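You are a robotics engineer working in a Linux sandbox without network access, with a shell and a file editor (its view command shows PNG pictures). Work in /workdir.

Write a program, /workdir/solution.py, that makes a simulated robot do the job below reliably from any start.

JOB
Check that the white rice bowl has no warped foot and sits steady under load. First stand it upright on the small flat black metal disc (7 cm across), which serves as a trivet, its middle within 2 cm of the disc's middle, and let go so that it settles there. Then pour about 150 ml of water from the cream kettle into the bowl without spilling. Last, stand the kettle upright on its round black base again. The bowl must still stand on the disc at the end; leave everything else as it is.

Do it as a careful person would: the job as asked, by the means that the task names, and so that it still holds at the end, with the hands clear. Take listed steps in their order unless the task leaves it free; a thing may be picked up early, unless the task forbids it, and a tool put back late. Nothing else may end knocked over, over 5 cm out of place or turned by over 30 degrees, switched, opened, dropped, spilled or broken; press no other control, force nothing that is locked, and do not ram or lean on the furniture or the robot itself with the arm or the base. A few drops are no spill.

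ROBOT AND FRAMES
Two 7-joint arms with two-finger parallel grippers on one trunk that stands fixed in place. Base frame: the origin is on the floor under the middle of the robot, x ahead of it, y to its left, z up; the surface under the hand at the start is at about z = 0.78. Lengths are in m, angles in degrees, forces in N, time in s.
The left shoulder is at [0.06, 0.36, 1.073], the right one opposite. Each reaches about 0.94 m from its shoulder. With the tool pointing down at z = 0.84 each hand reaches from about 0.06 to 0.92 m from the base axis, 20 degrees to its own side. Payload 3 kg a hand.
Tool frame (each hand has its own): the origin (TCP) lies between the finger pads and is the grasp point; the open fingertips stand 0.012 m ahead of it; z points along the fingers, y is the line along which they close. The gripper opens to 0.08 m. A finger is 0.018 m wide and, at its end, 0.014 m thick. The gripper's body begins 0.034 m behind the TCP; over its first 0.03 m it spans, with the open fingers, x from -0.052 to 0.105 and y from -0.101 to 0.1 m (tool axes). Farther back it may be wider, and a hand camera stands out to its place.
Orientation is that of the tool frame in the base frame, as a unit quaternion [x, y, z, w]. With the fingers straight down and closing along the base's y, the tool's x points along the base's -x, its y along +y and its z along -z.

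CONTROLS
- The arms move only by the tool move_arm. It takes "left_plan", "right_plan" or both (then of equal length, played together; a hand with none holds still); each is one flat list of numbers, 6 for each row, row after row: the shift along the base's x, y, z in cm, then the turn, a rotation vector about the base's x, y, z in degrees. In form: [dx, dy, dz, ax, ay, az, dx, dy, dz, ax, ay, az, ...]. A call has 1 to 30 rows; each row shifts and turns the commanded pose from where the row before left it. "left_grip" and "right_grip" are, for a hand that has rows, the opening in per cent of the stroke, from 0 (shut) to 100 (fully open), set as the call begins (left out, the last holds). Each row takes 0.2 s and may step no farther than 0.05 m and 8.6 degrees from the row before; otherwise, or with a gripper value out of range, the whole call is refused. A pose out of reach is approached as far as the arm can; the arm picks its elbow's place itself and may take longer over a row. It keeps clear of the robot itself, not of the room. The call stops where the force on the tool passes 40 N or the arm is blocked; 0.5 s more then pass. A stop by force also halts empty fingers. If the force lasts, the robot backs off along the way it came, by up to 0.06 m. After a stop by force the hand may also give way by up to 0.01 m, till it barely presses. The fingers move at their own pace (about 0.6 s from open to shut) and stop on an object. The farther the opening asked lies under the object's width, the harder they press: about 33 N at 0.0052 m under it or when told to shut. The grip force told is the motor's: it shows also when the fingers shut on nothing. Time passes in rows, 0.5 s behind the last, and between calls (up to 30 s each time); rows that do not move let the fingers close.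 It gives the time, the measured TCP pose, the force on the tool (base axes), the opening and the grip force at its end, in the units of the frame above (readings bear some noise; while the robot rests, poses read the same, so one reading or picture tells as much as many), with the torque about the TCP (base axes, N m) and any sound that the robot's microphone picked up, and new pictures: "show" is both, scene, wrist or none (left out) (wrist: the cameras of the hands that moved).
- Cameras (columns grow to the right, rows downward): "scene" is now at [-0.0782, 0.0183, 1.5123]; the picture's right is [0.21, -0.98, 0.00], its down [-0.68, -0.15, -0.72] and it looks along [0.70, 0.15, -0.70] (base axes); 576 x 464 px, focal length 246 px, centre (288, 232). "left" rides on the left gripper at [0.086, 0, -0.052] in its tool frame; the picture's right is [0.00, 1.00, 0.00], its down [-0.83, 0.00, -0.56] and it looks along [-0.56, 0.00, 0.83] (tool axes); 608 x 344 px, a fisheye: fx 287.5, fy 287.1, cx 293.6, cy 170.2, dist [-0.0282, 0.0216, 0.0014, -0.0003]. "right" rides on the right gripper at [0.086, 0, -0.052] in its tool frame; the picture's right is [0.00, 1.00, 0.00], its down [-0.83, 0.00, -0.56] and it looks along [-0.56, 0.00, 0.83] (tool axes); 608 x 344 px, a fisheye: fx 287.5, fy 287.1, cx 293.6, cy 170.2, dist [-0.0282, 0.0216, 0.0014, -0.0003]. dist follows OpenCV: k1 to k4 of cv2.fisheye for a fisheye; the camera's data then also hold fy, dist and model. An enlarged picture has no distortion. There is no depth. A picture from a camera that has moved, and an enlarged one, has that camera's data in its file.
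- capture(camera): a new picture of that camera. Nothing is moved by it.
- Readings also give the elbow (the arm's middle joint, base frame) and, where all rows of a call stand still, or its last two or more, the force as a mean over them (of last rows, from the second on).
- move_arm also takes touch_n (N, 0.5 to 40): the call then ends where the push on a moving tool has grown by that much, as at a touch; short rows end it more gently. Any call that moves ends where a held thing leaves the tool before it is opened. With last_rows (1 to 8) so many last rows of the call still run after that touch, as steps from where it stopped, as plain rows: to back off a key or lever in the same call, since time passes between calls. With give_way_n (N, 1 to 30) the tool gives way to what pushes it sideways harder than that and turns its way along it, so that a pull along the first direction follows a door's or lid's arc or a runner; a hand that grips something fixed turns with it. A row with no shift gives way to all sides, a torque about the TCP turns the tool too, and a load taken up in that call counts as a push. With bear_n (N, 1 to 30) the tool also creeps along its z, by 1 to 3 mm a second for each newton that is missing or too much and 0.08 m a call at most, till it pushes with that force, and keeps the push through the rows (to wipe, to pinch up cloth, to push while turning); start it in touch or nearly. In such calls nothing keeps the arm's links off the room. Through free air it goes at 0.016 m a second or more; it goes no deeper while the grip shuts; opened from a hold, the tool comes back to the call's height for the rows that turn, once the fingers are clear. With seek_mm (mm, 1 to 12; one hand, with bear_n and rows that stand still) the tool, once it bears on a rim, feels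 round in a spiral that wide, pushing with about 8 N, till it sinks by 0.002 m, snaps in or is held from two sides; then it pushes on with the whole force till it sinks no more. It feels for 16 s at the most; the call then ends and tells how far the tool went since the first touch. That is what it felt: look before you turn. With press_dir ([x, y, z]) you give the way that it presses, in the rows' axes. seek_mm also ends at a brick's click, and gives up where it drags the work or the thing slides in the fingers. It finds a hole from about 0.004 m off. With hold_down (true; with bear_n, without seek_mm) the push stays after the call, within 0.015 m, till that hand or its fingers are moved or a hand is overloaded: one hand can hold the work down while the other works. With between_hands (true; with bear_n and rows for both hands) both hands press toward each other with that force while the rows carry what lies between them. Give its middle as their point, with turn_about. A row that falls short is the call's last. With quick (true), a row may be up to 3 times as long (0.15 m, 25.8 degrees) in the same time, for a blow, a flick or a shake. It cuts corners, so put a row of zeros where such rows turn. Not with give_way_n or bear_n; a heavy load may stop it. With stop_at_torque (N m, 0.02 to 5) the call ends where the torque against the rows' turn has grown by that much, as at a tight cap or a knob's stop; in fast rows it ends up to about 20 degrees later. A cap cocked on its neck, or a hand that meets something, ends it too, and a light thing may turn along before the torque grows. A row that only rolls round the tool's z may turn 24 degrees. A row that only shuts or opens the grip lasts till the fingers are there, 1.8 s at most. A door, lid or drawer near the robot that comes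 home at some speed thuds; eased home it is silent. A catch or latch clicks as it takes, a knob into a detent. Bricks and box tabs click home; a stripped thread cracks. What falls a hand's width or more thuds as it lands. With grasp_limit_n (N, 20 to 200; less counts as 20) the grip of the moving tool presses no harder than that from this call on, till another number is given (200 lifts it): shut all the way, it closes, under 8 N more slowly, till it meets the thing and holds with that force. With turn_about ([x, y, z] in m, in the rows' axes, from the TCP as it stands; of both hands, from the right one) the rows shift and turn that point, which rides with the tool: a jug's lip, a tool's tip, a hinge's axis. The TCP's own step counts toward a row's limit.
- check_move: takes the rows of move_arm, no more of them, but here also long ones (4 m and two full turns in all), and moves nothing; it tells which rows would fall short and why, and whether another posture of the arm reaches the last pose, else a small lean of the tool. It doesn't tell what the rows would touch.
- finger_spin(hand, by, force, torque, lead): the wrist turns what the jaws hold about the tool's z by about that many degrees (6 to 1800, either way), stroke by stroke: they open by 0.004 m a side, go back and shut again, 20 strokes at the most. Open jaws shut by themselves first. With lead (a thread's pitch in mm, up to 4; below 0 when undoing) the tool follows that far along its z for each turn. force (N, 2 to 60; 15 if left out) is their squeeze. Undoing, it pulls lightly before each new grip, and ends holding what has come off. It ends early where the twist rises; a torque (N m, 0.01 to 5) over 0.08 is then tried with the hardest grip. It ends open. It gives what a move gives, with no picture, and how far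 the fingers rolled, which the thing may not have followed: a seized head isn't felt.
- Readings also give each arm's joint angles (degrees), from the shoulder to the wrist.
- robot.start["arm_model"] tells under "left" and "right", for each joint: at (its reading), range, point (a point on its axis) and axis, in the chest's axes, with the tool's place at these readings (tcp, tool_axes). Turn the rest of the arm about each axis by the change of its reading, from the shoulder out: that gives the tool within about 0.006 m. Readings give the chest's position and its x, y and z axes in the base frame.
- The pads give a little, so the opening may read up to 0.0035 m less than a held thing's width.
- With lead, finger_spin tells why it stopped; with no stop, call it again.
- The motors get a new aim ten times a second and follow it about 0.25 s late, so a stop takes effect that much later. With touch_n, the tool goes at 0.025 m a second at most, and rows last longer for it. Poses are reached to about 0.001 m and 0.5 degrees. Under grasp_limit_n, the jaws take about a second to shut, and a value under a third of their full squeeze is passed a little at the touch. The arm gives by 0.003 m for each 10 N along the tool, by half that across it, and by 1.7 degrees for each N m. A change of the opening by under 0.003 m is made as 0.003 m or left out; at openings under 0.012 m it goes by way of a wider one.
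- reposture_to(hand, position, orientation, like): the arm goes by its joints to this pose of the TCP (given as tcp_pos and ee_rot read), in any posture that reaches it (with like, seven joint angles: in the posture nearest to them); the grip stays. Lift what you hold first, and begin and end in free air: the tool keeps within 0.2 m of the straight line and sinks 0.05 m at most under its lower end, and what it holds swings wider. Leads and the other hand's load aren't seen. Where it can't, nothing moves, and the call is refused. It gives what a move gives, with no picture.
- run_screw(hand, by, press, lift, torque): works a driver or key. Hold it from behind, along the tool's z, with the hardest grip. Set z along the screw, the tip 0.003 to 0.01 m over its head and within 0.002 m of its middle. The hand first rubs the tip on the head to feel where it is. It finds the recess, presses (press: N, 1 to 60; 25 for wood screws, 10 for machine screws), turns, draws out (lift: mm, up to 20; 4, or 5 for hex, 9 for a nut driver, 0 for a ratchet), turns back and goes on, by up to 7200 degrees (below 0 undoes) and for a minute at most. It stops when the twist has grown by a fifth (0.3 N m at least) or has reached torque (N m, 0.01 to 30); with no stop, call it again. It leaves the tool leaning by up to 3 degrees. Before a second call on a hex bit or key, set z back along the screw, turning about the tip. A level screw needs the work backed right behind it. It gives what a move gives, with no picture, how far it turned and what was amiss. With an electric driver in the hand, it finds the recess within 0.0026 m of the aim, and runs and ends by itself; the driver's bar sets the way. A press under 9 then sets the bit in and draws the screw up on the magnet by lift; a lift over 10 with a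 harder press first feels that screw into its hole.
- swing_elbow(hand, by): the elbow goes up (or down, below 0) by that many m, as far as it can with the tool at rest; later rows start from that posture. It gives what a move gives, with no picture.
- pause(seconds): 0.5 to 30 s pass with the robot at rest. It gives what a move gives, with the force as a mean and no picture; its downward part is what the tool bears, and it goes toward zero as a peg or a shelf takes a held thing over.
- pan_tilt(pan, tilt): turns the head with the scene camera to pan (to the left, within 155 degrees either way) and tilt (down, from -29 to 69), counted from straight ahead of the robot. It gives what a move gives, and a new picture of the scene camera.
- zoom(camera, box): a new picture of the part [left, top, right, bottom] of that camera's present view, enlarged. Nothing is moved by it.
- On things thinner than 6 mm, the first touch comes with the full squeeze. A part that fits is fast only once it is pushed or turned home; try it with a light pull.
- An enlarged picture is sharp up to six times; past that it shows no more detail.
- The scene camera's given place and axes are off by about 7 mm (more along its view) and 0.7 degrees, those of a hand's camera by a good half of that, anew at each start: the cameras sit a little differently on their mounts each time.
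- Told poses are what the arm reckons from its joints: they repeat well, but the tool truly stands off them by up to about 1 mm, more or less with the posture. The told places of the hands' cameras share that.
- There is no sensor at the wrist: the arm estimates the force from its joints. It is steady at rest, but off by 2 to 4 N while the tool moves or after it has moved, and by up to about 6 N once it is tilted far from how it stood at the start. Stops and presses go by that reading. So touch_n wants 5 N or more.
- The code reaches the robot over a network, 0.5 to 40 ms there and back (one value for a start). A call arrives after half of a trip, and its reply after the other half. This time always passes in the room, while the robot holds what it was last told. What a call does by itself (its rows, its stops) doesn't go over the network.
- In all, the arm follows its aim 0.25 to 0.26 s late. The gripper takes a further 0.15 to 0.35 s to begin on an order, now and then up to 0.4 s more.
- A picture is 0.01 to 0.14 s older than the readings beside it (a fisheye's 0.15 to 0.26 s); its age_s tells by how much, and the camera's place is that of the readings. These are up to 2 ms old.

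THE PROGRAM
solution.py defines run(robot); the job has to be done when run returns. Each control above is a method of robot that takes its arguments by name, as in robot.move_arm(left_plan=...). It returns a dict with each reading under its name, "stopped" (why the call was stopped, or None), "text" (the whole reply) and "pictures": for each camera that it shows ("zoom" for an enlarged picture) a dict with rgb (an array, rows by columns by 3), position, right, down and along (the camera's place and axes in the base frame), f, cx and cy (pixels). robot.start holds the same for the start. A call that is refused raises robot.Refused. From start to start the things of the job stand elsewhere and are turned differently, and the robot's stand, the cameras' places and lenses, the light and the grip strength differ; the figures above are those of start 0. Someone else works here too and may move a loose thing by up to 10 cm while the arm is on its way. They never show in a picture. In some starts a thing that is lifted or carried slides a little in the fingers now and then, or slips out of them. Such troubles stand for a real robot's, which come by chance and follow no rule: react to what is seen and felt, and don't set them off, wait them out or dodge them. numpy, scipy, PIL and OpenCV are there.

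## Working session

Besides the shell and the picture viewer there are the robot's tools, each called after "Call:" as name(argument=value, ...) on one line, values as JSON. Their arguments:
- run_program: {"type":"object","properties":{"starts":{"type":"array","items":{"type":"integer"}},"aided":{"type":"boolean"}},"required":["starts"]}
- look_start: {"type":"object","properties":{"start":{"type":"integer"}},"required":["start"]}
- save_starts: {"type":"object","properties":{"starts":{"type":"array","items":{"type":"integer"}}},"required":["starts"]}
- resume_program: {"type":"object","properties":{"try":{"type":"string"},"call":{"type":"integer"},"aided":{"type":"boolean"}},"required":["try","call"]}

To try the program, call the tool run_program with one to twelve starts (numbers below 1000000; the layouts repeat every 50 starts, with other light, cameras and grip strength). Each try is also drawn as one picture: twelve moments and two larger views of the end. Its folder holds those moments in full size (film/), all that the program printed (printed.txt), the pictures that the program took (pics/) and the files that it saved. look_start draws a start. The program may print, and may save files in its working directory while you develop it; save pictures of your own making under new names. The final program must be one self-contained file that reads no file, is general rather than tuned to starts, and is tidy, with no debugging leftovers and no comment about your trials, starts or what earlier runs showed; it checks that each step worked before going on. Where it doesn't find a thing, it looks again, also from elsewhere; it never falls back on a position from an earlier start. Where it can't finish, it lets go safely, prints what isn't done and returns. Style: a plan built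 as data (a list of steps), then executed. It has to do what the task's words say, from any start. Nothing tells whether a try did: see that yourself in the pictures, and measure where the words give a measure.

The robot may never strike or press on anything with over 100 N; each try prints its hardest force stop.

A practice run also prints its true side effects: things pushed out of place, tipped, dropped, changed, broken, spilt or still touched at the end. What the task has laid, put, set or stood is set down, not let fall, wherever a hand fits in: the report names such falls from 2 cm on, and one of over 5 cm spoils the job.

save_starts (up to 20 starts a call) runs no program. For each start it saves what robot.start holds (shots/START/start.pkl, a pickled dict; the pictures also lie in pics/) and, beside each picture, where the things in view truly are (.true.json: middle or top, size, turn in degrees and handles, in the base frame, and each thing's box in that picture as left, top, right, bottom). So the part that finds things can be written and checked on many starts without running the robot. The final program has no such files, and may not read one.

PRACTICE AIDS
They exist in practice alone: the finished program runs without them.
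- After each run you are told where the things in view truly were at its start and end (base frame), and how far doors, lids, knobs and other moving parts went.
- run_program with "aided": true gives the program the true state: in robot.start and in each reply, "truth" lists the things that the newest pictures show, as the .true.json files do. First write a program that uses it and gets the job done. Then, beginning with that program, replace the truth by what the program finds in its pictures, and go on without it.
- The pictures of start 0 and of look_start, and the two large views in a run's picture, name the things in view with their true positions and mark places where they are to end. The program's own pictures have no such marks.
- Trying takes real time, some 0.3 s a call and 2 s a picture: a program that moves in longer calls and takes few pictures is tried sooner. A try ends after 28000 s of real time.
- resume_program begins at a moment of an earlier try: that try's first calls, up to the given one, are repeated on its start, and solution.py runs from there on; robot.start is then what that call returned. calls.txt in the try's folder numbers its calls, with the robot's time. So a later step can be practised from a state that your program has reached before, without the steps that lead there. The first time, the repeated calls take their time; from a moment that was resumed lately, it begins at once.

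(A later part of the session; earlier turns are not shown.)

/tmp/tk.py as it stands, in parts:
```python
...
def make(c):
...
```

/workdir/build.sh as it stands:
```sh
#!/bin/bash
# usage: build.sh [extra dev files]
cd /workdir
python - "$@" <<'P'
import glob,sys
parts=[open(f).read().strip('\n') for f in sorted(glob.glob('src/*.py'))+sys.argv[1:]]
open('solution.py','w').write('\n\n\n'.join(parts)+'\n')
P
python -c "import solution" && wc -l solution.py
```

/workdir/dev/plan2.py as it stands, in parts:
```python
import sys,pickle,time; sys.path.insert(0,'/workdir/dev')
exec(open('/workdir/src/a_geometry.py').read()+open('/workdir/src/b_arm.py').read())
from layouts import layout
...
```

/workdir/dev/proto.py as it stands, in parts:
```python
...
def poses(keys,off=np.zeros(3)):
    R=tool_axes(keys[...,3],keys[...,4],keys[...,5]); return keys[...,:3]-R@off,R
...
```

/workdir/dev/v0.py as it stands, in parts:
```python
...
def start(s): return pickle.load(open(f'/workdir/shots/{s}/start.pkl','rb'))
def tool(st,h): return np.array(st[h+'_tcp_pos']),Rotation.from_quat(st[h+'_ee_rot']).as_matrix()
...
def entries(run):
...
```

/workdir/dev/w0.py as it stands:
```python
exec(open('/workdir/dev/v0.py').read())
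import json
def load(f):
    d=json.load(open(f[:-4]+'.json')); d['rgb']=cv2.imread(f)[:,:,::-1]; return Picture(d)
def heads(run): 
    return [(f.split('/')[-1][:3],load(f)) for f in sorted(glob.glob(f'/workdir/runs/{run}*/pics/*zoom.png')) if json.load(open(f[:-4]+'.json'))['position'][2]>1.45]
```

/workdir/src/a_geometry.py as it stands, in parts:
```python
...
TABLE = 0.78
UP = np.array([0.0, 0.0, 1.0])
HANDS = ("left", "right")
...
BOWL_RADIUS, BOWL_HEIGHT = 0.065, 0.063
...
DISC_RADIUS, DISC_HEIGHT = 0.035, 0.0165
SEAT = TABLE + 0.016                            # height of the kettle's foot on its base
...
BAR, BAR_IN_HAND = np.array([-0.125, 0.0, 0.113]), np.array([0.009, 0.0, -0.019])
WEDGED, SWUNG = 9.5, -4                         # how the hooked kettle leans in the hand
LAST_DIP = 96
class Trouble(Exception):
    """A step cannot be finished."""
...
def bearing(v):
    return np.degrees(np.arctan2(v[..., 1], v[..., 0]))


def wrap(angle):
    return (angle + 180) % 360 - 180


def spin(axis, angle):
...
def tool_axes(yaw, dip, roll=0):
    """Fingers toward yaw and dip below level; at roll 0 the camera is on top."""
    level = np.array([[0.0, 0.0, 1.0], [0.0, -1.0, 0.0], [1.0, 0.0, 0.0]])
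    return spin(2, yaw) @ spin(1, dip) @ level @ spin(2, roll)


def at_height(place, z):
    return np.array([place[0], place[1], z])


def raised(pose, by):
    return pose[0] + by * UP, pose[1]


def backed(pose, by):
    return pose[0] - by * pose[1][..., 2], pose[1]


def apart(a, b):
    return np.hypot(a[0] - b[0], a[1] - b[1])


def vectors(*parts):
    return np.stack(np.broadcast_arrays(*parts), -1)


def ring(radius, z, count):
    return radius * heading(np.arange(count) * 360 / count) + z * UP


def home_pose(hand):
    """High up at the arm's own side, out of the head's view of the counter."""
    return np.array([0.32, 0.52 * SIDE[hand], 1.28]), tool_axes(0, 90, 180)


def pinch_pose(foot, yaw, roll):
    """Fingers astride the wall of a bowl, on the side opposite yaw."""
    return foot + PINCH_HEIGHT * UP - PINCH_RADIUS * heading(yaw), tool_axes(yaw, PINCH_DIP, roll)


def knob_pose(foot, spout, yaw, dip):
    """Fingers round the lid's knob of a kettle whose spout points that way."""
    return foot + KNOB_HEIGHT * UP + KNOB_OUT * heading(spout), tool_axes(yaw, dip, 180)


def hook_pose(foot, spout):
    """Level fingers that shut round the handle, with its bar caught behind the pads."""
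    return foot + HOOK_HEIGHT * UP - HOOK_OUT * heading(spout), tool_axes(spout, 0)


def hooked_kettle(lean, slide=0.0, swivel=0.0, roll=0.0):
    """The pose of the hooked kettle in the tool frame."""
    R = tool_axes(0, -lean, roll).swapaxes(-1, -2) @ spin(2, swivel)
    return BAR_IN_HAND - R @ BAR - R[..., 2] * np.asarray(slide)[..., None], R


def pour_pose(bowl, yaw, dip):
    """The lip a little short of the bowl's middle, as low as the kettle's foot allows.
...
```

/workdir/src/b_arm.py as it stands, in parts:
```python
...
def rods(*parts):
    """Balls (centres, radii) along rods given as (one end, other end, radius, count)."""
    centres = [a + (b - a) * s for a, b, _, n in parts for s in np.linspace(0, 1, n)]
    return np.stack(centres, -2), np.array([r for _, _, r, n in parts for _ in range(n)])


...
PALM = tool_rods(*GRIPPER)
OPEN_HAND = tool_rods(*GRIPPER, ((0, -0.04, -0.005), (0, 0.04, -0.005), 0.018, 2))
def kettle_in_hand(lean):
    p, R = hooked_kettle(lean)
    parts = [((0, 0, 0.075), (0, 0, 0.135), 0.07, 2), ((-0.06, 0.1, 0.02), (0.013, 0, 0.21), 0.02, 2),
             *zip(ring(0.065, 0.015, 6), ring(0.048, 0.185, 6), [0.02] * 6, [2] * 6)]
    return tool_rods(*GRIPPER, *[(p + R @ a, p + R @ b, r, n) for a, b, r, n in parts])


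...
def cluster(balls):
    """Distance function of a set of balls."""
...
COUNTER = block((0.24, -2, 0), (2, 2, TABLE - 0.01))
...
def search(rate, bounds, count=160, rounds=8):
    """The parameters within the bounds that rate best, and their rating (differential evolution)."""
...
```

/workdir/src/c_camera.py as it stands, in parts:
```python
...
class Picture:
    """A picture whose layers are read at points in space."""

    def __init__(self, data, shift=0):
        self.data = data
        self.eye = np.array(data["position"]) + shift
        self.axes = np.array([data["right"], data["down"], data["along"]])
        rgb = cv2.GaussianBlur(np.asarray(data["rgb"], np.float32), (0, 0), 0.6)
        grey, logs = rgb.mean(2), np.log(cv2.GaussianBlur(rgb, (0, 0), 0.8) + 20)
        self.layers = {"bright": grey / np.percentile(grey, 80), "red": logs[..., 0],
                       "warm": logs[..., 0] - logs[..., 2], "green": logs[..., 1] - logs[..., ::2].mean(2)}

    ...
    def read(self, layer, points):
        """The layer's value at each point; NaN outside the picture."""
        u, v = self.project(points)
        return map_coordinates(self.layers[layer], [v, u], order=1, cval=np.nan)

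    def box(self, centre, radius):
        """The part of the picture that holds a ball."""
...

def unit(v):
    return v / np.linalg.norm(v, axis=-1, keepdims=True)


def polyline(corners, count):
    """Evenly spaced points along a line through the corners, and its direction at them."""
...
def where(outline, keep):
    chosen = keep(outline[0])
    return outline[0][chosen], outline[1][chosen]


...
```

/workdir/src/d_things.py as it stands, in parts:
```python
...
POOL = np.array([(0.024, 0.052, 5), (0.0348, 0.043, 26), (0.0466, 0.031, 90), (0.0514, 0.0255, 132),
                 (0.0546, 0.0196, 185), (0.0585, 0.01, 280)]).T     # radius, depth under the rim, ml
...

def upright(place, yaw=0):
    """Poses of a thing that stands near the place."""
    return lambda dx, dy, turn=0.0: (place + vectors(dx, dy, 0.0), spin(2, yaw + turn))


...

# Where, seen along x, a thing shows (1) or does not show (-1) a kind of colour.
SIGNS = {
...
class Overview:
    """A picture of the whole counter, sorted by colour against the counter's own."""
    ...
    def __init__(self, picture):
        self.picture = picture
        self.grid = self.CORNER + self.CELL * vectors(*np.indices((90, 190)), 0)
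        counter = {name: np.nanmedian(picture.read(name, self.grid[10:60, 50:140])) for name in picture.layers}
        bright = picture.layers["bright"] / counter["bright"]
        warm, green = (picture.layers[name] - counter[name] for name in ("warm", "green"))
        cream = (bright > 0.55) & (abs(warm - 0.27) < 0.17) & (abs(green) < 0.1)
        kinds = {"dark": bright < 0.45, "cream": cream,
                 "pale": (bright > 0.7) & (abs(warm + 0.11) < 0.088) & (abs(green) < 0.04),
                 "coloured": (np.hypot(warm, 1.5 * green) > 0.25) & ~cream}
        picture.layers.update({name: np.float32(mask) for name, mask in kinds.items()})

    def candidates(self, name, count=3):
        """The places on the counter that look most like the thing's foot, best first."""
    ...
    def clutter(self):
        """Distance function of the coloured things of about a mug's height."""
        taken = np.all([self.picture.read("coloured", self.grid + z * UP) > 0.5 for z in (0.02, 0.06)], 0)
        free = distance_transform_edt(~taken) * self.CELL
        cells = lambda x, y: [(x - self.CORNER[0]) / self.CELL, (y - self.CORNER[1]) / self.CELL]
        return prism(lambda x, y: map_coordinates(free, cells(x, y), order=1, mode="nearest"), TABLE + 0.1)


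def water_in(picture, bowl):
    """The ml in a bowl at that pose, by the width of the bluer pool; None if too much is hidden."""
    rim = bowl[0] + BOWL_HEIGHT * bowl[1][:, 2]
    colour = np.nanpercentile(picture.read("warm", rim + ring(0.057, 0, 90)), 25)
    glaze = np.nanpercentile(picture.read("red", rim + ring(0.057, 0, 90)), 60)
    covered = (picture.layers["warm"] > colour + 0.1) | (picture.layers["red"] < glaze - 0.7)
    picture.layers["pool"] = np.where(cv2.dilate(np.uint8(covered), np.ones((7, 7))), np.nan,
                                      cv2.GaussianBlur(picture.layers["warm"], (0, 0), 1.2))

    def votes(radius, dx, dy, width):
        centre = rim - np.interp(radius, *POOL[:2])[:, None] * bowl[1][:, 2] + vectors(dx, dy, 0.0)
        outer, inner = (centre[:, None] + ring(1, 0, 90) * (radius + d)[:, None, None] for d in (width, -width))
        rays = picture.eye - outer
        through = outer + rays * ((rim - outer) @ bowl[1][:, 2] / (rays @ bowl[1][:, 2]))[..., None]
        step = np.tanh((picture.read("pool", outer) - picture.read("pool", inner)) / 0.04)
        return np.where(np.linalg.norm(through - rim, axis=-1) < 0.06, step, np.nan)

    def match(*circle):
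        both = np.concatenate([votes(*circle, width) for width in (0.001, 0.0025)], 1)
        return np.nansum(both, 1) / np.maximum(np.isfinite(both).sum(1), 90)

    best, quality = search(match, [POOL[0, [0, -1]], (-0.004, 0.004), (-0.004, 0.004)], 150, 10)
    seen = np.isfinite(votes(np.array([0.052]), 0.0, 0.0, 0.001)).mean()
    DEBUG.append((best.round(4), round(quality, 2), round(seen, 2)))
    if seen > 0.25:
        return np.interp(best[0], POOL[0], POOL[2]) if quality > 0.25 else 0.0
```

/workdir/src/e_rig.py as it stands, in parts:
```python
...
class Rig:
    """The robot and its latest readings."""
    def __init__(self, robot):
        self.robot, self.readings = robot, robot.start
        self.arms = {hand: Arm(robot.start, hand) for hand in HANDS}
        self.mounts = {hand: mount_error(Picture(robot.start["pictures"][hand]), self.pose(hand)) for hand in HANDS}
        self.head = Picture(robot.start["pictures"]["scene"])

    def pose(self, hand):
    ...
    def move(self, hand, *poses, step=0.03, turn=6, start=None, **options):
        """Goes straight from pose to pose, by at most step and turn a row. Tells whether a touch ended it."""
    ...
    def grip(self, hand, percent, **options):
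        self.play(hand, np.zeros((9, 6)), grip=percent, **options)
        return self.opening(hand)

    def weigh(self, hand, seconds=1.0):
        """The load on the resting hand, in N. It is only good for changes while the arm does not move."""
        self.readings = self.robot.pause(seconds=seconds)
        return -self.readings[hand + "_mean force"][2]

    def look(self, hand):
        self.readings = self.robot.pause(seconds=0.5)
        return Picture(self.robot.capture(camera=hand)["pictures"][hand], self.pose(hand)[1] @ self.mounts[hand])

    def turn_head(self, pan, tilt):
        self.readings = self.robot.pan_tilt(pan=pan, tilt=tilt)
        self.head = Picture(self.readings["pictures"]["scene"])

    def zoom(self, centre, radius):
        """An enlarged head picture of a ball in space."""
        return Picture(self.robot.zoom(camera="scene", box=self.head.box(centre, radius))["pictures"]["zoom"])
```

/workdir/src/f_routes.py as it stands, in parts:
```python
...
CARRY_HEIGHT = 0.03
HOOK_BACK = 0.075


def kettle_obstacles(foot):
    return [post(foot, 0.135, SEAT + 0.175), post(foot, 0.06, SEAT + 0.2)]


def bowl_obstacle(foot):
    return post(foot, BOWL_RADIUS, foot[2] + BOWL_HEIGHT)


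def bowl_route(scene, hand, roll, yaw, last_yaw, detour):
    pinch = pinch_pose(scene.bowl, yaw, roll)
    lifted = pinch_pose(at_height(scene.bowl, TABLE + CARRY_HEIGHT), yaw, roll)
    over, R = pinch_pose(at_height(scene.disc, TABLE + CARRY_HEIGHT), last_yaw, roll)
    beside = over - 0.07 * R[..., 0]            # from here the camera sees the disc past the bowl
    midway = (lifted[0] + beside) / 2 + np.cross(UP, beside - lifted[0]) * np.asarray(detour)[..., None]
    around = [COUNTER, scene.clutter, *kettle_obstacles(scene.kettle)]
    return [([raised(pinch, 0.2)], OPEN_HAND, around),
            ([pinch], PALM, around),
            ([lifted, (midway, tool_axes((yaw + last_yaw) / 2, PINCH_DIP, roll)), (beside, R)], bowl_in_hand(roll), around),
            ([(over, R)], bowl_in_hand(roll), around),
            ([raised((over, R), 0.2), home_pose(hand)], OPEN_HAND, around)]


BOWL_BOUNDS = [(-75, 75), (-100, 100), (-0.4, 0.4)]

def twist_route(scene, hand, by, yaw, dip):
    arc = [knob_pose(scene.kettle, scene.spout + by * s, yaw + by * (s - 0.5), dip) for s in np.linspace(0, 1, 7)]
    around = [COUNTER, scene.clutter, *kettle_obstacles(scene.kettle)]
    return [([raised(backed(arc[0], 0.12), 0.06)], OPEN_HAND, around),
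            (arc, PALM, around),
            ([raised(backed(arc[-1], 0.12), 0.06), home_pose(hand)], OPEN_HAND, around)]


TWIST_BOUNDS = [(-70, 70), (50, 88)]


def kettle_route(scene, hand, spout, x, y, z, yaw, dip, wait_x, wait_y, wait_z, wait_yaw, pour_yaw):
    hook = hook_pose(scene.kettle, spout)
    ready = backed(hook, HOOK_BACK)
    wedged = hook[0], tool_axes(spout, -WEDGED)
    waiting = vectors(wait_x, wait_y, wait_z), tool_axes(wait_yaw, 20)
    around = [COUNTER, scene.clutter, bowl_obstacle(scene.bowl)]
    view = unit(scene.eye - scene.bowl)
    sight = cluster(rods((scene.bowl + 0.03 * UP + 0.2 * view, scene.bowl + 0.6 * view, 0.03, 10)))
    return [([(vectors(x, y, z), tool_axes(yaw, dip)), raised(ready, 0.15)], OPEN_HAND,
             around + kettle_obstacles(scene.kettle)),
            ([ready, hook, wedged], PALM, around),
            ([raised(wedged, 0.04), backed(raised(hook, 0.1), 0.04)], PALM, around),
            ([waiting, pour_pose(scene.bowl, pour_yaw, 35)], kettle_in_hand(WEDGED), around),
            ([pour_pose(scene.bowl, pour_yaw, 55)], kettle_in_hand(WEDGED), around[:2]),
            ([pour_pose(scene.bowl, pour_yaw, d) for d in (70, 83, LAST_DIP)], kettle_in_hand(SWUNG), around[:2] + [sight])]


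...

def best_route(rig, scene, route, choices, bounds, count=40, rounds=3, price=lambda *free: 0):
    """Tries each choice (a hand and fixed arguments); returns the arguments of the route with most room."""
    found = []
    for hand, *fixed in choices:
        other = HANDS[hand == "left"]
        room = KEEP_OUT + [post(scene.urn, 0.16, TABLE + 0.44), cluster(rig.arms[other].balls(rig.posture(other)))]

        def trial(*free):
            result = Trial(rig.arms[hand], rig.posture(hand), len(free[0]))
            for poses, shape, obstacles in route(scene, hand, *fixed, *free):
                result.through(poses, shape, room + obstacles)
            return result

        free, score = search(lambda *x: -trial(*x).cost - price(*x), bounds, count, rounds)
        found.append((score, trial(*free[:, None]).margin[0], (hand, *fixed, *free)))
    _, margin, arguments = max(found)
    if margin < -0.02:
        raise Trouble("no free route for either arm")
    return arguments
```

View /tmp/m.png

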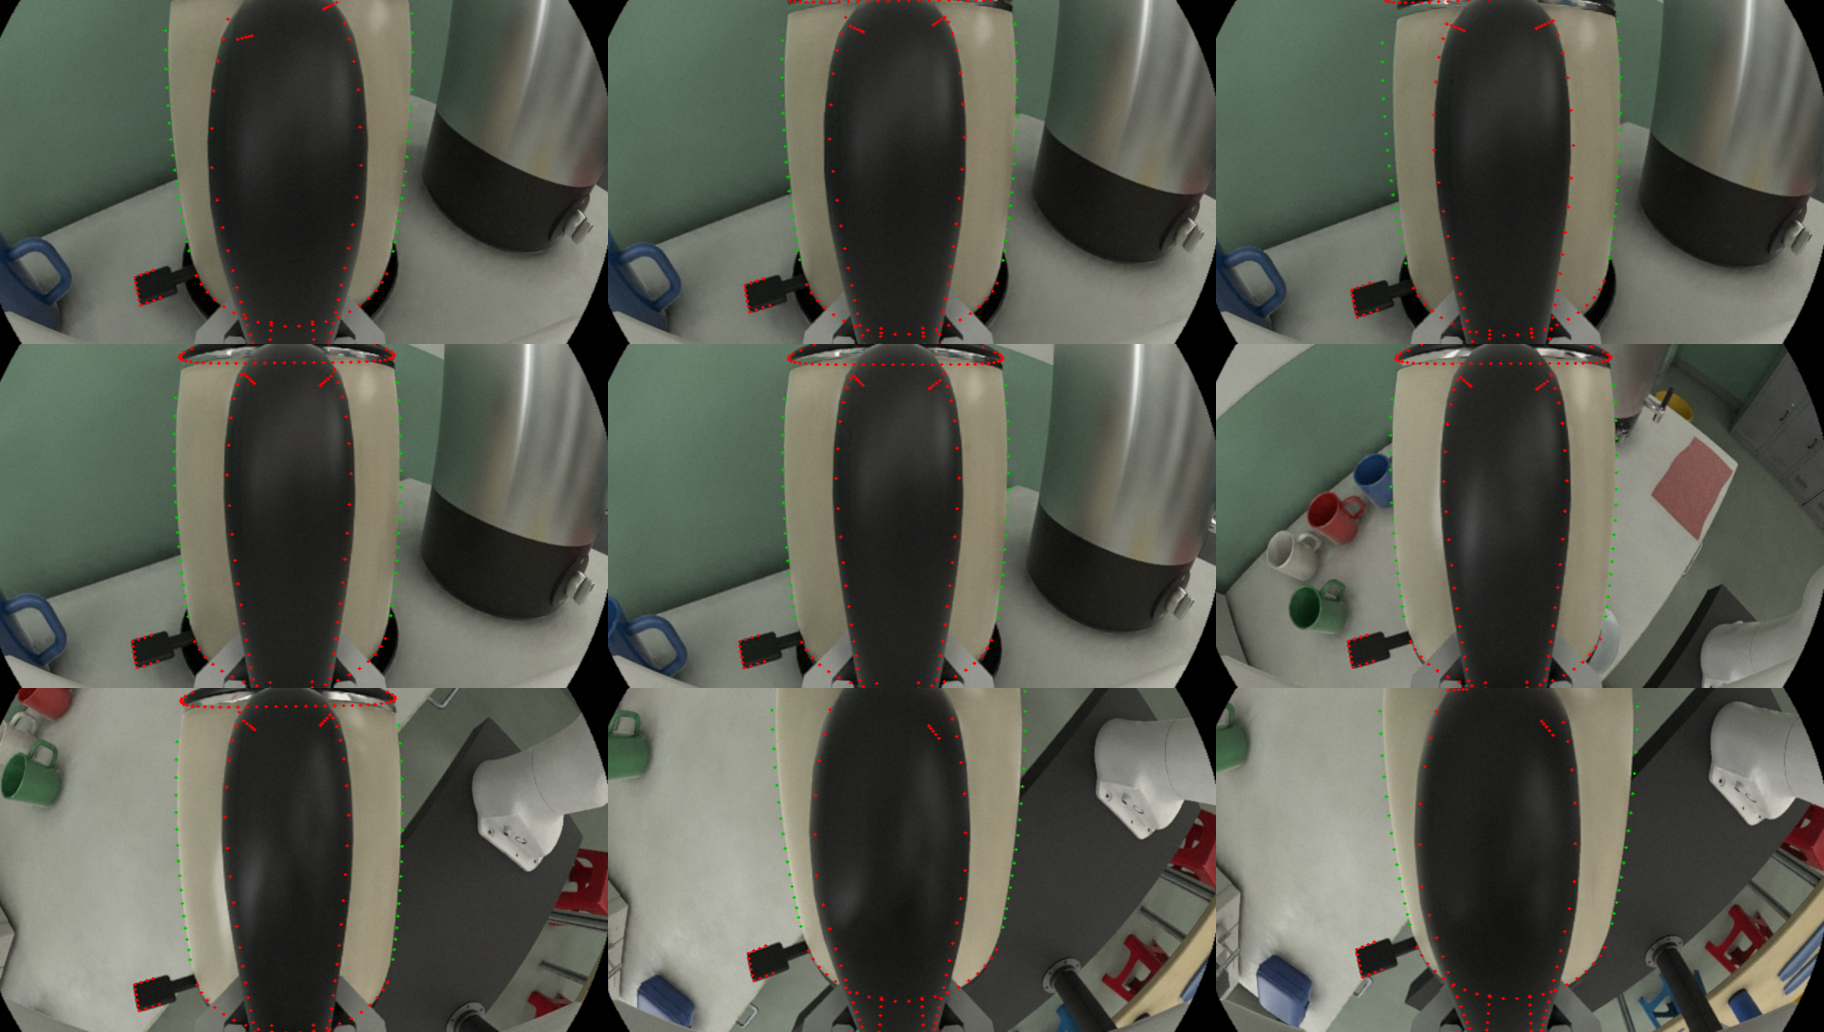

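```bash
cd /workdir; export OMP_NUM_THREADS=1; python - <<'E'
def sub(f,a,b):
    s=open(f).read(); assert a in s,(f,a); open(f,'w').write(s.replace(a,b,1))
def between(f,a,b,new):
    s=open(f).read(); i=s.index(a); j=s.index(b,i) if b else len(s); open(f,'w').write(s[:i]+new+s[j:])
c='src/c_camera.py'; d='src/d_things.py'; e='src/e_rig.py'; f='src/f_routes.py'; a='src/a_geometry.py'
sub(c,'''    def __init__(self, data, shift=0):''','''    def __init__(self, data, shift=0, turn=np.eye(3)):''')
sub(c,'''data["along"]])
''','''data["along"]]) @ turn.T
''')
sub(a,'''def vectors(''','''def tilt(R):
    return np.degrees(np.arccos(min(R[2, 2], 1)))


def unit(v):
    return v / np.linalg.norm(v, axis=-1, keepdims=True)


def swing(a, b):
    """The least rotation that takes the direction a to the direction b, if they are near."""
    return Rotation.from_rotvec(np.cross(unit(a), unit(b))).as_matrix()


def vectors(''')
sub(c,'''def unit(v):
    return v / np.linalg.norm(v, axis=-1, keepdims=True)


''','')
between(d,'def upright(','# Where, seen along x','''LOOKS = {"bowl": (bowl_model, 0.25), "disc": (disc_model, 0.4), "base": (base_model, 0.35),
         "kettle": (kettle_model, 0.25)}         # each with the least match that counts


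def locate(name, picture, pose, spans, visible=1.0):
    model, least = LOOKS[name]
    p, R, quality = fit(picture, model, pose, spans)
    if quality < visible * least:
        raise Trouble(f"the {name} is not where it should be")
    return p, R


def standing(name, picture, place, reach, visible=1.0):
    """The foot of a round thing that stands within reach of the place."""
    return locate(name, picture, lambda dx, dy: (place + vectors(dx, dy, 0.0), np.eye(3)), [reach] * 2, visible)[0]


def standing_kettle(picture, place, spout, reach, turn):
    """The kettle's foot and the bearing of its spout."""
    p, R = locate("kettle", picture, lambda dx, dy, by: (place + vectors(dx, dy, 0.0), spin(2, spout + by)),
                  [reach, reach, turn])
    return p, bearing(R[:, 0])


def tilted(name, picture, place, yaw, spans):
    """The pose of a thing near the place that may be raised or tilted."""
    middle = 0.06 * UP
    view = unit(place + middle - picture.eye)
    axes = np.linalg.svd(view[None])[2]

    def pose(along, right, down, about_x, about_y):
        R = spin(0, about_x) @ spin(1, about_y) @ spin(2, yaw)
        return place + vectors(along, right, down) @ axes + middle - R @ middle, R
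    return locate(name, picture, pose, np.array(spans)[[0, 1, 1, 2, 2]])


def held_kettle(picture, tool):
    """The pose of the kettle that hangs in the hand whose camera took the picture."""
    def pose(lean, slide, swivel, roll, dy, dz):
        p, R = hooked_kettle(WEDGED + lean, slide, swivel, roll)
        return tool[0] + (p + vectors(0.0, dy, dz)) @ tool[1].T, tool[1] @ R
    return locate("kettle", picture, pose, [18, 0.04, 12, 8, 0.004, 0.006])


def water_in(picture, bowl):
    """The ml in a bowl at that pose, by the width of the bluer pool in it."""
    axis = bowl[1][:, 2]
    rim = bowl[0] + BOWL_HEIGHT * axis
    warm, red = (picture.read(layer, rim + ring(0.057, 0, 90)) for layer in ("warm", "red"))
    covered = (picture.layers["warm"] > np.nanpercentile(warm, 25) + 0.1) | (
        picture.layers["red"] < np.nanpercentile(red, 60) - 0.7)
    picture.layers["pool"] = np.where(cv2.dilate(np.uint8(covered), np.ones((7, 7))), np.nan,
                                      cv2.GaussianBlur(picture.layers["warm"], (0, 0), 1.2))

    def votes(radius, dx, dy, width):
        centre = rim + 0.035 * (axis - UP) + vectors(dx, dy, 0.0) - np.interp(radius, *POOL[:2])[:, None] * axis
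        outer, inner = (centre[:, None] + ring(1, 0, 90) * (radius + d)[:, None, None] for d in (width, -width))
        rays = picture.eye - outer
        through = outer + rays * ((rim - outer) @ axis / (rays @ axis))[..., None]
        step = np.tanh((picture.read("pool", outer) - picture.read("pool", inner)) / 0.04)
        return np.where(np.linalg.norm(through - rim, axis=-1) < 0.06, step, np.nan)

    def match(*pool):
        both = np.concatenate([votes(*pool, width) for width in (0.001, 0.0025)], 1)
        return np.nansum(both, 1) / np.maximum(np.isfinite(both).sum(1), 60)

    if np.isfinite(votes(np.array([0.052]), 0.0, 0.0, 0.001)).mean() < 0.2:
        raise Trouble("the inside of the bowl is hidden")
    best, quality = search(match, [POOL[0, [0, -1]], (-0.004, 0.004), (-0.004, 0.004)], 150, 10)
    return np.interp(best[0], POOL[0], POOL[2]) if quality > 0.35 else 0.0


''')
s=open(d).read(); i=s.rindex('def water_in'); open(d,'w').write(s[:i].rstrip()+'\n')
sub(d,'''                 "coloured":''','''                 "plain": (abs(bright - 1) < 0.25) & (np.hypot(warm, green) < 0.06),
                 "coloured":''')
sub(d,'''        free = distance_transform_edt(~taken)''','''        on_counter = np.maximum.accumulate(self.picture.read("plain", self.grid) > 0.9)
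        free = distance_transform_edt(~(taken & on_counter))''')
sub(e,'''        self.head = Picture(robot.start["pictures"]["scene"])
''','''        self.head, self.head_error = None, np.eye(3)
''')
sub(e,'''self.head = Picture(self.readings["pictures"]["scene"])''','''self.head = Picture(self.readings["pictures"]["scene"], turn=self.head_error)''')
sub(e,'''        return Picture(self.robot.zoom(camera="scene", box=self.head.box(centre, radius))["pictures"]["zoom"])''','''        reply = self.robot.zoom(camera="scene", box=self.head.box(centre, radius))
        return Picture(reply["pictures"]["zoom"], turn=self.head_error)

    def true_head(self, seen, place):
        """Corrects the head camera's axes by where it saw a thing whose place a hand has measured."""
        self.head_error = swing(seen - self.head.eye, place - self.head.eye) @ self.head_error
        self.head = Picture(self.head.data, turn=self.head_error)''')
between(e,'    def weigh(','    def look(','''    def rest(self, seconds):
        self.readings = self.robot.pause(seconds=seconds)

''')
sub(e,'''        self.readings = self.robot.pause(seconds=0.5)
''','''        self.rest(0.5)
''')
sub(f,'over - 0.07 * R[..., 0]  ','over - 0.06 * R[..., 0]  ')
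between(f,'def twist_route','TWIST_BOUNDS','''def twist_route(scene, hand, by, yaw, dip):
    """Turns the kettle on its base by the lid's knob, in strokes that the wrist can make."""
    count = int(np.ceil(abs(by) / LONGEST_STROKE))
    strokes = [[knob_pose(scene.kettle, scene.spout + by / count * (k + s), yaw + by / count * (s - 0.5), dip)
                for s in np.linspace(0, 1, 4)] for k in range(count)]
    around = [COUNTER, scene.clutter, *kettle_obstacles(scene.kettle)]
    return [([raised(backed(strokes[0][0], 0.12), 0.06)], OPEN_HAND, around),
            *[(stroke, PALM, around) for stroke in strokes],
            ([raised(backed(strokes[-1][-1], 0.12), 0.06), home_pose(hand)], OPEN_HAND, around)]


''')
sub(f,'HOOK_BACK = 0.075\n','HOOK_BACK = 0.075\nLONGEST_STROKE = 48\n')
between(f,'def kettle_route','def best_route','''def kettle_route(scene, hand, spout, x, y, z, yaw, dip, wait_x, wait_y, wait_z, first_turn, second_turn):
    hook = hook_pose(scene.kettle, spout)
    ready, wedged = backed(hook, HOOK_BACK), (hook[0], tool_axes(spout, -WEDGED))
    waiting = vectors(wait_x, wait_y, wait_z), tool_axes(spout + first_turn, 20)
    pouring = [pour_pose(scene.bowl, spout + first_turn + second_turn, d) for d in (35, 55, 70, 83, LAST_DIP)]
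    around = [COUNTER, scene.clutter, bowl_obstacle(scene.bowl)]
    upright, swung = kettle_in_hand(WEDGED), kettle_in_hand(SWUNG)
    return [([(vectors(x, y, z), tool_axes(yaw, dip)), raised(ready, 0.15)], OPEN_HAND,
             around + kettle_obstacles(scene.kettle)),
            ([ready, hook, wedged], PALM, around),
            ([raised(wedged, 0.04), backed(raised(hook, 0.1), 0.04)], PALM, around),
            ([waiting], upright, around),
            ([waiting], upright, [sight(scene.kettle, scene.eye, 0.05)]),
            (pouring[:1], upright, around),
            (pouring[1:2], upright, around[:2] + [sight(scene.bowl + 0.04 * UP, scene.eye, 0.2)]),
            (pouring[2:], swung, around[:2] + [sight(scene.bowl + 0.04 * UP, scene.eye, 0.2)])]


KETTLE_BOUNDS = [(-50, 50), (0.3, 0.65), (-0.4, 0.4), (1.1, 1.35), (-100, 100), (20, 70),
                 (0.35, 0.72), (-0.4, 0.45), (1.05, 1.3), (-100, 100), (-90, 90)]


''')
sub(f,'def bowl_route','''def sight(place, eye, first):
    """The head's line of sight to a place, as an obstacle that begins some way from it."""
    view = unit(eye - place)
    return cluster(rods((place + first * view, place + 0.7 * view, 0.025, 14)))


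def bowl_route''')
E
cat > src/g_job.py <<'E'
# ---------------------------------------------------------------- the job

WANTED_ML, SHORT_ML = 150, 136
HEAD_POSES = [(5, 45), (25, 50), (-15, 50), (5, 62)]
BRIM = BOWL_HEIGHT * UP


class Job:
    """The steps of the job. Each checks its own result and raises Trouble if it is not there."""

    def __init__(self, robot):
        self.rig = Rig(robot)
        self.scene = SimpleNamespace()
        self.hand, self.route, self.load = None, None, None
        self.trail = []                 # the working hand's way back to its home pose
        self.covered = False            # whether the bowl has been let go over the disc
        self.stand = None               # the bowl's pose, as long as it stands well on the disc
        self.seated = True              # whether the kettle stands well on its base
        self.water = 0.0

    def go(self, *poses, **options):
        self.trail += [self.rig.pose(self.hand), *poses[:-1]]
        return self.rig.move(self.hand, *poses, **options)

    def go_back(self, mark=0, **options):
        if self.trail[mark:]:
            self.rig.move(self.hand, *self.trail[mark:][::-1], **options)
            del self.trail[mark:]

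    def reach(self, pose, name):
        if self.go(pose, step=0.01, touch_n=8):
            raise Trouble(f"the hand touched something on its way to the {name}")

    def let_go(self):
        """Sets down what the hand holds, where it came from, and takes the hand home."""
        if self.load == "kettle":
            self.lower_kettle(self.scene.base)
        elif self.load == "bowl":
            self.go_back(self.mark, step=0.02, turn=4)
            self.lower_bowl(raised(self.rig.pose(self.hand), -CARRY_HEIGHT - 0.005))
        elif self.trail:
            self.rig.grip(self.hand, 60)
        self.go_back()

    # ------------------------------------------------------------ looking round

    def clear_view(self):
        for hand in HANDS:
            p, home = self.rig.pose(hand)[0], home_pose(hand)
            if apart(p, home[0]) > 0.02:
                self.rig.move(hand, (np.array([0.38, p[1], home[0][2]]), home[1]), home, step=0.04)

    def find(self, view, name, z=TABLE):
        """The foot of a thing and its bearing, from the first likely place that a close look bears out."""
        for place in view.candidates(name):
            place = at_height(place, z)
            try:
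                if name == "kettle":
                    picture = self.rig.zoom(place + 0.1 * UP, 0.19)
                    return standing_kettle(picture, *standing_kettle(picture, place, 0, 0.03, 180), 0.01, 20)
                return standing(name, self.rig.zoom(place + 0.03 * UP, 0.12), place, 0.04), 0
            except Trouble:
                continue
        return None, None

    def survey(self):
        rig, scene = self.rig, self.scene
        for pan, tilt_down in HEAD_POSES:
            rig.turn_head(pan, tilt_down)
            view = Overview(rig.head)
            disc = self.find(view, "disc")[0]
            on_disc = self.covered and disc is None
            bowl = self.find(view, "bowl", TABLE + DISC_HEIGHT * on_disc)[0]
            kettle, spout = self.find(view, "kettle", SEAT)
            if bowl is not None and kettle is not None and (on_disc or disc is not None):
                break
        else:
            raise Trouble("the bowl, the disc or the kettle is not to be seen")
        if self.stand and not (on_disc and apart(bowl, self.stand[0] + self.stand[1] @ BRIM) < 0.012):
            self.stand = None
        scene.bowl = self.stand[0] if self.stand else bowl
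        scene.disc = at_height(bowl, TABLE) if on_disc else disc
        scene.kettle, scene.spout = kettle, spout
        scene.urn, scene.clutter, scene.eye = next(view.candidates("urn")), view.clutter(), rig.head.eye

    # ------------------------------------------------------------ the bowl

    def pick_bowl(self):
        rig, scene = self.rig, self.scene
        self.route = best_route(rig, scene, bowl_route, [(h, roll) for h in HANDS for roll in (90, -90)], BOWL_BOUNDS)
        self.hand, roll, yaw = self.route[:3]
        pinch = pinch_pose(scene.bowl, yaw, roll)
        wall = pinch[0] - scene.bowl
        self.go(raised(pinch, 0.2), backed(pinch, 0.11), grip=50)
        scene.bowl = standing("bowl", rig.look(self.hand), scene.bowl, 0.05)
        self.go(backed(pinch_pose(scene.bowl, yaw, roll), 0.045))
        foot, axes = tilted("bowl", rig.look(self.hand), scene.bowl, 0, (0.015, 0.012, 15))
        scene.bowl = foot + axes @ wall - wall
        self.reach(pinch_pose(scene.bowl, yaw, roll), "bowl")
        if not 0.002 < rig.grip(self.hand, 0) < 0.012:
            raise Trouble("the fingers missed the bowl's wall")
        self.load, self.mark = "bowl", len(self.trail)
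        rig.move(self.hand, raised(rig.pose(self.hand), CARRY_HEIGHT), step=0.01)

    def over_disc(self, picture):
        """The tool's pose that holds the bowl level over the disc, however it hangs in the fingers."""
        p, R = self.rig.pose(self.hand)
        wall = pinch_pose(np.zeros(3), self.route[3], self.route[1])[0]
        foot, axes = tilted("bowl", picture, p - wall, 0, (0.015, 0.015, 20))
        level = swing(axes[:, 2], UP)
        return at_height(self.scene.disc, TABLE + CARRY_HEIGHT) + level @ (p - foot), level @ R

    def lower_bowl(self, down):
        """Lowers the bowl till it bears on something and lets go. Tells how far above the aim that was."""
        rig, hand = self.rig, self.hand
        rig.move(hand, down, step=0.003, touch_n=5)
        there = rig.pose(hand)
        rig.grip(hand, 40)
        self.load = None
        self.trail[1:] = [raised(there, 0.2)]
        rig.move(hand, backed(there, 0.04), step=0.012)
        rig.move(hand, backed(there, 0.11))
        return there[0][2] - down[0][2]

    def place_bowl(self):
        rig, scene, hand = self.rig, self.scene, self.hand
        self.go(*bowl_route(scene, *self.route)[2][0][1:], step=0.02, turn=4)
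        picture = rig.look(hand)
        scene.disc = standing("disc", picture, scene.disc, 0.05)
        self.go(self.over_disc(picture), step=0.012, turn=3)
        picture = rig.look(hand)
        standing("disc", picture, scene.disc, 0.004, visible=0.4)
        over = self.over_disc(picture)
        self.go(over, step=0.012, turn=3)
        self.covered = True
        height = self.lower_bowl(raised(over, -CARRY_HEIGHT))
        foot, axes = tilted("bowl", rig.look(hand), scene.disc + DISC_HEIGHT * UP, 0, (0.02, 0.02, 15))
        if apart(foot, scene.disc) > 0.012 or tilt(axes) > 10 or height < 0.006:
            raise Trouble("the bowl does not stand well on the disc")
        self.go_back()
        brim = foot + axes @ BRIM
        seen = standing("bowl", rig.zoom(brim, 0.12), brim - BRIM, 0.04)
        rig.true_head(seen + BRIM, brim)
        self.stand = foot, axes

    # ------------------------------------------------------------ the kettle

    def turn_kettle(self):
        rig, scene = self.rig, self.scene
        if not self.stand:
            raise Trouble("the bowl has left its place on the disc")

        def price(spout, *free):
            twisting = np.abs(wrap(spout - scene.spout)) * (1 if self.seated else 100)
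            return 0.001 * (twisting + np.abs(free[-2]) + np.abs(free[-1]))
        self.route = best_route(rig, scene, kettle_route, [(hand,) for hand in HANDS], KETTLE_BOUNDS, 160, 12, price)
        for _ in range(3):
            by = wrap(self.route[1] - scene.spout)
            if abs(by) < 7 or not self.seated:
                return
            self.twist(by)
            scene.kettle, scene.spout = standing_kettle(rig.zoom(scene.kettle + 0.1 * UP, 0.19),
                                                        scene.kettle, scene.spout + by, 0.03, 40)
        raise Trouble("the kettle does not turn on its base")

    def twist(self, by):
        rig, scene = self.rig, self.scene
        route = best_route(rig, scene, twist_route, [(hand, by) for hand in HANDS], TWIST_BOUNDS)
        self.hand = route[0]
        self.go(*twist_route(scene, *route)[0][0], grip=60)
        scene.kettle = standing_kettle(rig.look(self.hand), scene.kettle, scene.spout, 0.04, 4)[0]
        self.go(backed(twist_route(scene, *route)[1][0][0], 0.05))
        scene.kettle = standing_kettle(rig.look(self.hand), scene.kettle, scene.spout, 0.012, 4)[0]
        _, *strokes, (away, _) = [poses for poses, _, _ in twist_route(scene, *route)]
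        for first, *arc in strokes:
            rig.move(self.hand, raised(rig.pose(self.hand), 0.008), backed(first, 0.012))
            self.reach(first, "lid's knob")
            if not 0.015 < rig.grip(self.hand, 0) < 0.03:
                raise Trouble("the fingers missed the lid's knob")
            self.trail[1:] = [away, backed(arc[-1], 0.05)]
            rig.move(self.hand, *arc, turn=4)
            rig.grip(self.hand, 60)
        self.go_back()

    def see_base(self, place, reach):
        return standing("base", self.rig.zoom(place, reach + 0.12), place, reach)

    def lift_kettle(self):
        rig, scene = self.rig, self.scene
        hand = self.hand = self.route[0]
        self.base_seen = self.see_base(scene.kettle, 0.04)
        self.go(*kettle_route(scene, hand, scene.spout, *self.route[2:])[0][0], grip=70)
        scene.kettle, scene.spout = standing_kettle(rig.look(hand), scene.kettle, scene.spout, 0.04, 15)
        self.go(backed(hook_pose(scene.kettle, scene.spout), HOOK_BACK))
        picture = rig.look(hand)
        scene.kettle, scene.spout = standing_kettle(picture, scene.kettle, scene.spout, 0.012, 6)
        scene.base = standing("base", picture, scene.kettle, 0.03)
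        self.reach(hook_pose(scene.kettle, scene.spout), "handle")
        rig.grip(hand, 0, grasp_limit_n=20, give_way_n=6)
        if rig.grip(hand, 0, grasp_limit_n=200) > 0.004:
            raise Trouble("the fingers did not shut behind the handle")
        self.load, self.mark = "kettle", len(self.trail) + 1
        rig.move(hand, (rig.pose(hand)[0], tool_axes(scene.spout, -WEDGED)), turn=1.5)
        foot = held_kettle(rig.look(hand), rig.pose(hand))[0]
        self.sole = foot - scene.kettle
        rig.move(hand, raised(rig.pose(hand), 0.03), step=0.006)
        self.trail.append(self.trail[-1])
        self.seated = False
        self.check_hold()

    def check_hold(self):
        """The pose of the held kettle, if its handle has not slid through the fingers."""
        p, R = self.rig.pose(self.hand)
        foot, axes = held_kettle(self.rig.look(self.hand), (p, R))
        if abs(((foot + axes @ BAR - p) @ R - BAR_IN_HAND)[0] - self.sole[2]) > 0.015:
            raise Trouble("the kettle has slid in the hand")
        return foot, axes

    def carry_kettle(self):
        legs = kettle_route(self.scene, self.hand, self.scene.spout, *self.route[2:])
        self.go(legs[2][0][-1], *legs[3][0], step=0.02, turn=3)
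        self.waiting = len(self.trail)
        self.go(*legs[5][0], step=0.02, turn=3)
        self.check_hold()

    def gauge(self, bowl):
        self.water = water_in(self.rig.zoom(self.stand[0] + 0.04 * UP, 0.1), bowl)

    def pour(self):
        rig, scene, hand = self.rig, self.scene, self.hand

        def aim(dip):
            return pour_pose(scene.bowl, scene.spout + sum(self.route[-2:]), dip)

        picture = rig.zoom(scene.bowl + 0.04 * UP, 0.1)
        bowl = tilted("bowl", picture, standing("bowl", picture, scene.bowl, 0.012), 0, (0.02, 0.006, 9))
        if apart(bowl[0], scene.bowl) > 0.02:
            raise Trouble("the bowl has left its place on the disc")
        dip = 46
        for _ in range(3):
            mark = len(self.trail)
            self.go(*[aim(d) for d in np.arange(dip, 40, -8)[::-1]], step=0.015, turn=2)
            before = self.water
            while self.water < WANTED_ML - 8 and dip < LAST_DIP:
                by = 3 if self.water < before + 8 and not before else np.clip((WANTED_ML - self.water) / 110, 0.3, 1)
                rig.move(hand, aim(dip + by), start=aim(dip), step=0.006, turn=1)
                dip += by
                self.trail[mark + 1:] = [aim(d) for d in np.arange(dip - 8, 40, -8)[::-1]]
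                self.gauge(bowl)
            self.go_back(mark, step=0.02, turn=3)
            rig.rest(1.5)
            self.gauge(bowl)
            if self.water >= SHORT_ML:
                return
            dip -= 3
        raise Trouble(f"only {self.water:.0f} ml are in the bowl")

    def lower_kettle(self, base):
        """Stands the held kettle at that place, lets go and backs off."""
        rig, hand = self.rig, self.hand
        self.go_back(self.mark, step=0.02, turn=3)
        for height in (0.015, 0.0):
            p, R = rig.pose(hand)
            foot, axes = held_kettle(rig.look(hand), (p, R))
            level = swing(axes[:, 2], UP)
            rig.move(hand, (base + self.sole + height * UP + level @ (p - foot), level @ R), step=0.004, turn=1.5)
        hook = rig.pose(hand)[0], tool_axes(self.scene.spout, 0)
        rig.move(hand, hook, turn=1.5)
        rig.grip(hand, 70)
        self.load = None
        del self.trail[self.mark - 2:]
        rig.move(hand, backed(hook, HOOK_BACK), step=0.012)

    def return_kettle(self):
        rig, scene = self.rig, self.scene
        self.go_back(self.waiting, step=0.02, turn=3)
        try:
            shift = self.see_base(self.base_seen, 0.12) - self.base_seen
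        except Trouble:
            shift = np.zeros(3)
        if np.linalg.norm(shift) > 0.004:
            scene.base = scene.base + shift
            self.trail[self.mark - 1:self.mark + 2] = [(p + shift, R) for p, R in self.trail[self.mark - 1:self.mark + 2]]
        self.lower_kettle(scene.base)
        picture = rig.look(self.hand)
        foot, axes = tilted("kettle", picture, scene.base, scene.spout, (0.02, 0.02, 8))
        if apart(foot, standing("base", picture, scene.base, 0.02)) > 0.009 or tilt(axes) > 3:
            raise Trouble("the kettle does not stand well on its base")
        self.seated = True
        self.go_back()

    def check_end(self):
        if not self.stand:
            raise Trouble("the bowl has left its place on the disc")


def always(job):
    return True


def bowl_astray(job):
    return not job.stand


def water_short(job):
    return job.water < SHORT_ML


def kettle_wanted(job):
    return water_short(job) or not job.seated


PLAN = [  # what is to be done, how, and when it is still needed
    ("clear the view of the counter", Job.clear_view, always),
    ("find the things", Job.survey, bowl_astray),
    ("pick up the bowl", Job.pick_bowl, bowl_astray),
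    ("stand the bowl on the disc", Job.place_bowl, bowl_astray),
    ("look at the things again", Job.survey, always),
    ("turn the kettle's handle toward a hand", Job.turn_kettle, kettle_wanted),
    ("lift the kettle", Job.lift_kettle, kettle_wanted),
    ("carry the kettle to the bowl", Job.carry_kettle, water_short),
    ("pour 150 ml into the bowl", Job.pour, water_short),
    ("stand the kettle on its base", Job.return_kettle, lambda job: not job.seated),
    ("look at the result", Job.survey, always),
    ("check that the bowl still stands on the disc", Job.check_end, always),
]


def run(robot):
    job = Job(robot)
    for _ in range(6):
        try:
            for name, step, needed in PLAN:
                if needed(job):
                    step(job)
            print(f"Done: the bowl stands on the disc with about {job.water:.0f} ml, the kettle on its base.")
            return
        except (Trouble, robot.Refused) as trouble:
            print(f"Could not {name}: {trouble}.")
        try:
            job.let_go()
        except (Trouble, robot.Refused) as trouble:
            print(f"Could not take the hand back: {trouble}.")
            break
    print("Not done:", name)
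E
cat > dev/shim.py <<'E'
# ---- development shim: logs pictures, fits and truth
import pickle, sys, time
class Spy:
    def __init__(s, robot): s.r=robot; s.n=0; s.start=robot.start; s.Refused=robot.Refused; s.T={}; s.last=robot.start; s.log=[]; s.job=None; s.free={'rice bowl':1,'kettle':1}; s.note(robot.start)
    def note(s, rep):
        if 'left_tcp_pos' in rep: s.last=rep
        if s.job and s.job.load: s.free[{'bowl':'rice bowl','kettle':'kettle'}[s.job.load]]=0
        for t in rep.get('truth') or []:
            if 'centre' not in t or t['name']=='mug': continue
            n=t['name']; old=s.T.get(n)
            if old and n in ('rice bowl','burner cap','kettle base','sponge') and s.free.get(n,1) and np.linalg.norm(np.subtract(t['centre'],old['centre']))>0.006:
                print('MOVED',n,old['centre'],t['centre'],'call',s.n,'t',s.last['t'],np.round([np.linalg.norm(np.subtract(s.last[h+'_tcp_pos'],t['centre'])) for h in HANDS],2))
            if n=='rice bowl' and s.job and s.job.load!='bowl': s.free[n]=1
            s.T[n]=t
    def __getattr__(s, name):
        def call(**k):
            rep=getattr(s.r,name)(**k); s.n+=1
            s.note(rep)
            if rep.get('sound'): print('SOUND',s.n,rep['sound'])
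            if rep.get('stopped') and 'as was asked' not in rep['stopped']: print('STOP',s.n,rep['stopped'])
            return rep
        return call
def record(tag,pic,**k):
    if not hasattr(pic,'rec'): pic.rec=dict(pic.data); pic.rec['rgb']=np.asarray(pic.data['rgb'])
    f=sys._getframe(2); names=[]
    while f: names.append(f.f_code.co_name); f=f.f_back
    line='/'.join(n for n in names[::-1] if hasattr(Job,n))
    SPY.log.append(dict(tag=tag,line=line,pic=pic.rec,eye=pic.eye,axes=pic.axes,T=dict(SPY.T),call=SPY.n,rd={k:v for k,v in SPY.last.items() if k not in('pictures','truth','text','arm_model')},**k))
_fit=fit
def fit(picture,model,pose,spans):
    r=_fit(picture,model,pose,spans)
    if model is not pads_model: record(model.__name__[:-6],picture,result=r,guess=pose(*np.zeros(len(spans))),spans=list(spans))
    return r
_water=water_in
def water_in(picture,bowl):
    v=None
    try: v=_water(picture,bowl); return v
    finally: record('water',picture,result=v,guess=bowl)
_best=best_route
def best_route(rig,scene,route,*a,**k):
    r=_best(rig,scene,route,*a,**k); NOTES.append((SPY.n,route.__name__,r[0],np.round(r[1:],2).tolist())); return r
NOTES=[]
_init=Job.__init__
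def _new(self,robot): _init(self,robot); SPY.job=self
Job.__init__=_new
def _timed(name,step):
    def f(job):
        NOTES.append((SPY.n,step.__name__,SPY.last['t']))
        if step.__name__==globals().get('STOP_AT'): raise SystemExit
        return step(job)
    return f
PLAN=[(n,_timed(n,s),w) for n,s,w in PLAN]
_run=run
def run(robot):
    global SPY
    SPY=Spy(robot)
    try: _run(SPY)
    except SystemExit: pass
    finally:
        pickle.dump(dict(log=SPY.log,notes=NOTES,start={k:v for k,v in robot.start.items()}),open('log.pkl','wb')); print('end t',SPY.last['t'],'calls',SPY.n)
E
echo 'STOP_AT="turn_kettle"' > dev/x2.py; ./build.sh dev/shim.py dev/x2.py
cat > /tmp/a.py <<'E'
exec(open('/workdir/dev/w0.py').read())
_fit=fit
def fit(*a):
    global Q; r=_fit(*a); Q=round(r[2],2); return r
E=entries('018_start54')
for i in (3,4,6,7,8):
    e=E[i]; g=e['B']-0.0315*UP
    for k in range(2):
        p,R=tilted('bowl',e['P'],g+np.random.uniform(-.006,.006,3),0,(0.015,0.015,20)); print(i,((p+R@(0.0315*UP)-e['B'])*1000).round(1),round(tilt(R),1),e['T']['rice bowl']['tilt'],Q)
for i,r in ((5,0.05),(7,0.004),(7,0.012)): print('disc',(standing('disc',E[i]['P'],E[i]['D'],r,0)-E[i]['D'])*1000,Q)
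print('off disc',standing('disc',E[7]['P'],E[7]['D']+[0.02,0,0],0.004,0),Q,standing('disc',E[7]['P'],E[7]['D']+[0,0.02,0],0.004,0),Q)
for i in (21,22,23,32): e=E[i]; b=at_height(e['T']['kettle base']['centre'],SEAT); print('base',i,(standing('base',e['P'],b,0.03,0)-b)*1000,Q)
for i in (23,32): e=E[i]; p,R=tilted('kettle',e['P'],e['K'],e['spout'],(0.02,0.02,8)); print('k',i,(p-e['K'])*1000,tilt(R),Q,e['T']['kettle']['tilt'],(standing_kettle(e['P'],e['K'],e['spout'],0.012,6)[0]-e['K'])*1000,Q)
for i in (1,21,34): e=E[i]; t0=time.time(); a=standing_kettle(e['P'],e['K']+[0.02,0,0],0,0.03,180); print(a,Q,standing_kettle(e['P'],*a,0.01,20),Q,e['K'],e['spout'],time.time()-t0)
E
python /tmp/a.py
```

```text
1162 solution.py
3 [0.1 1.2 1.4] 0.6 0 0.58
3 [0.1 1.2 1.4] 0.6 0 0.58
4 [1.1 1.3 0.3] 0.4 0 0.41
4 [1.2 1.2 0.4] 0.4 0 0.41
6 [-2.4  0.2  2.9] 0.5 1 0.48
6 [-2.4  0.1  2.9] 0.5 1 0.48
7 [-4.8  3.7  5.3] 0.5 1 0.46
7 [-4.9  3.7  5.3] 0.5 1 0.46
8 [1.8 1.1 1.5] 5.1 5 0.65
8 [1.8 1.1 1.5] 5.1 5 0.65
disc [ 2.3693 -1.0569  0.    ] 0.5
disc [-3.0198  4.      0.    ] 0.05
disc [ 1.5555 -0.8271  0.    ] 0.28
off disc [ 0.395 -0.14   0.78 ] 0.0 [ 0.3814 -0.123   0.78  ] 0.05
base 21 [-27.619   23.4959   0.    ] 0.55
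base 22 [-2.234  -0.9455  0.    ] 0.45
base 23 [-1.5373 -0.1109  0.    ] 0.35
base 32 [-1.8769 -1.0792  0.    ] 0.48
k 23 [ 1.6637 -2.4972 -0.198 ] 0.5801388399670381 0.6 0 [ 0.9377 -2.0322  0.    ] 0.59
k 32 [ 6.46   -7.1249  0.8423] 2.056078722004909 0.63 4 [ 3.8826 -5.9629  0.    ] 0.59
(array([ 0.7898, -0.3261,  0.796 ]), np.float64(-17.169971674888263)) 0.32 (array([ 0.7898, -0.326 ,  0.796 ]), np.float64(-17.153152415475084)) 0.32 [ 0.79  -0.338  0.796] 90.0 0.302570104598999Traceback (most recent call last):
  File "/tmp/a.py", line 14, in <module>
    for i in (1,21,34): e=E[i]; t0=time.time(); a=standing_kettle(e['P'],e['K']+[0.02,0,0],0,0.03,180); print(a,Q,standing_kettle(e['P'],*a,0.01,20),Q,e['K'],e['spout'],time.time()-t0)
                                                  ~~~~~~~~~~~~~~~^^^^^^^^^^^^^^^^^^^^^^^^^^^^^^^^^^^^^
  File "<string>", line 485, in standing_kettle
  File "<string>", line 474, in locate
Trouble: the kettle is not where it should be
```

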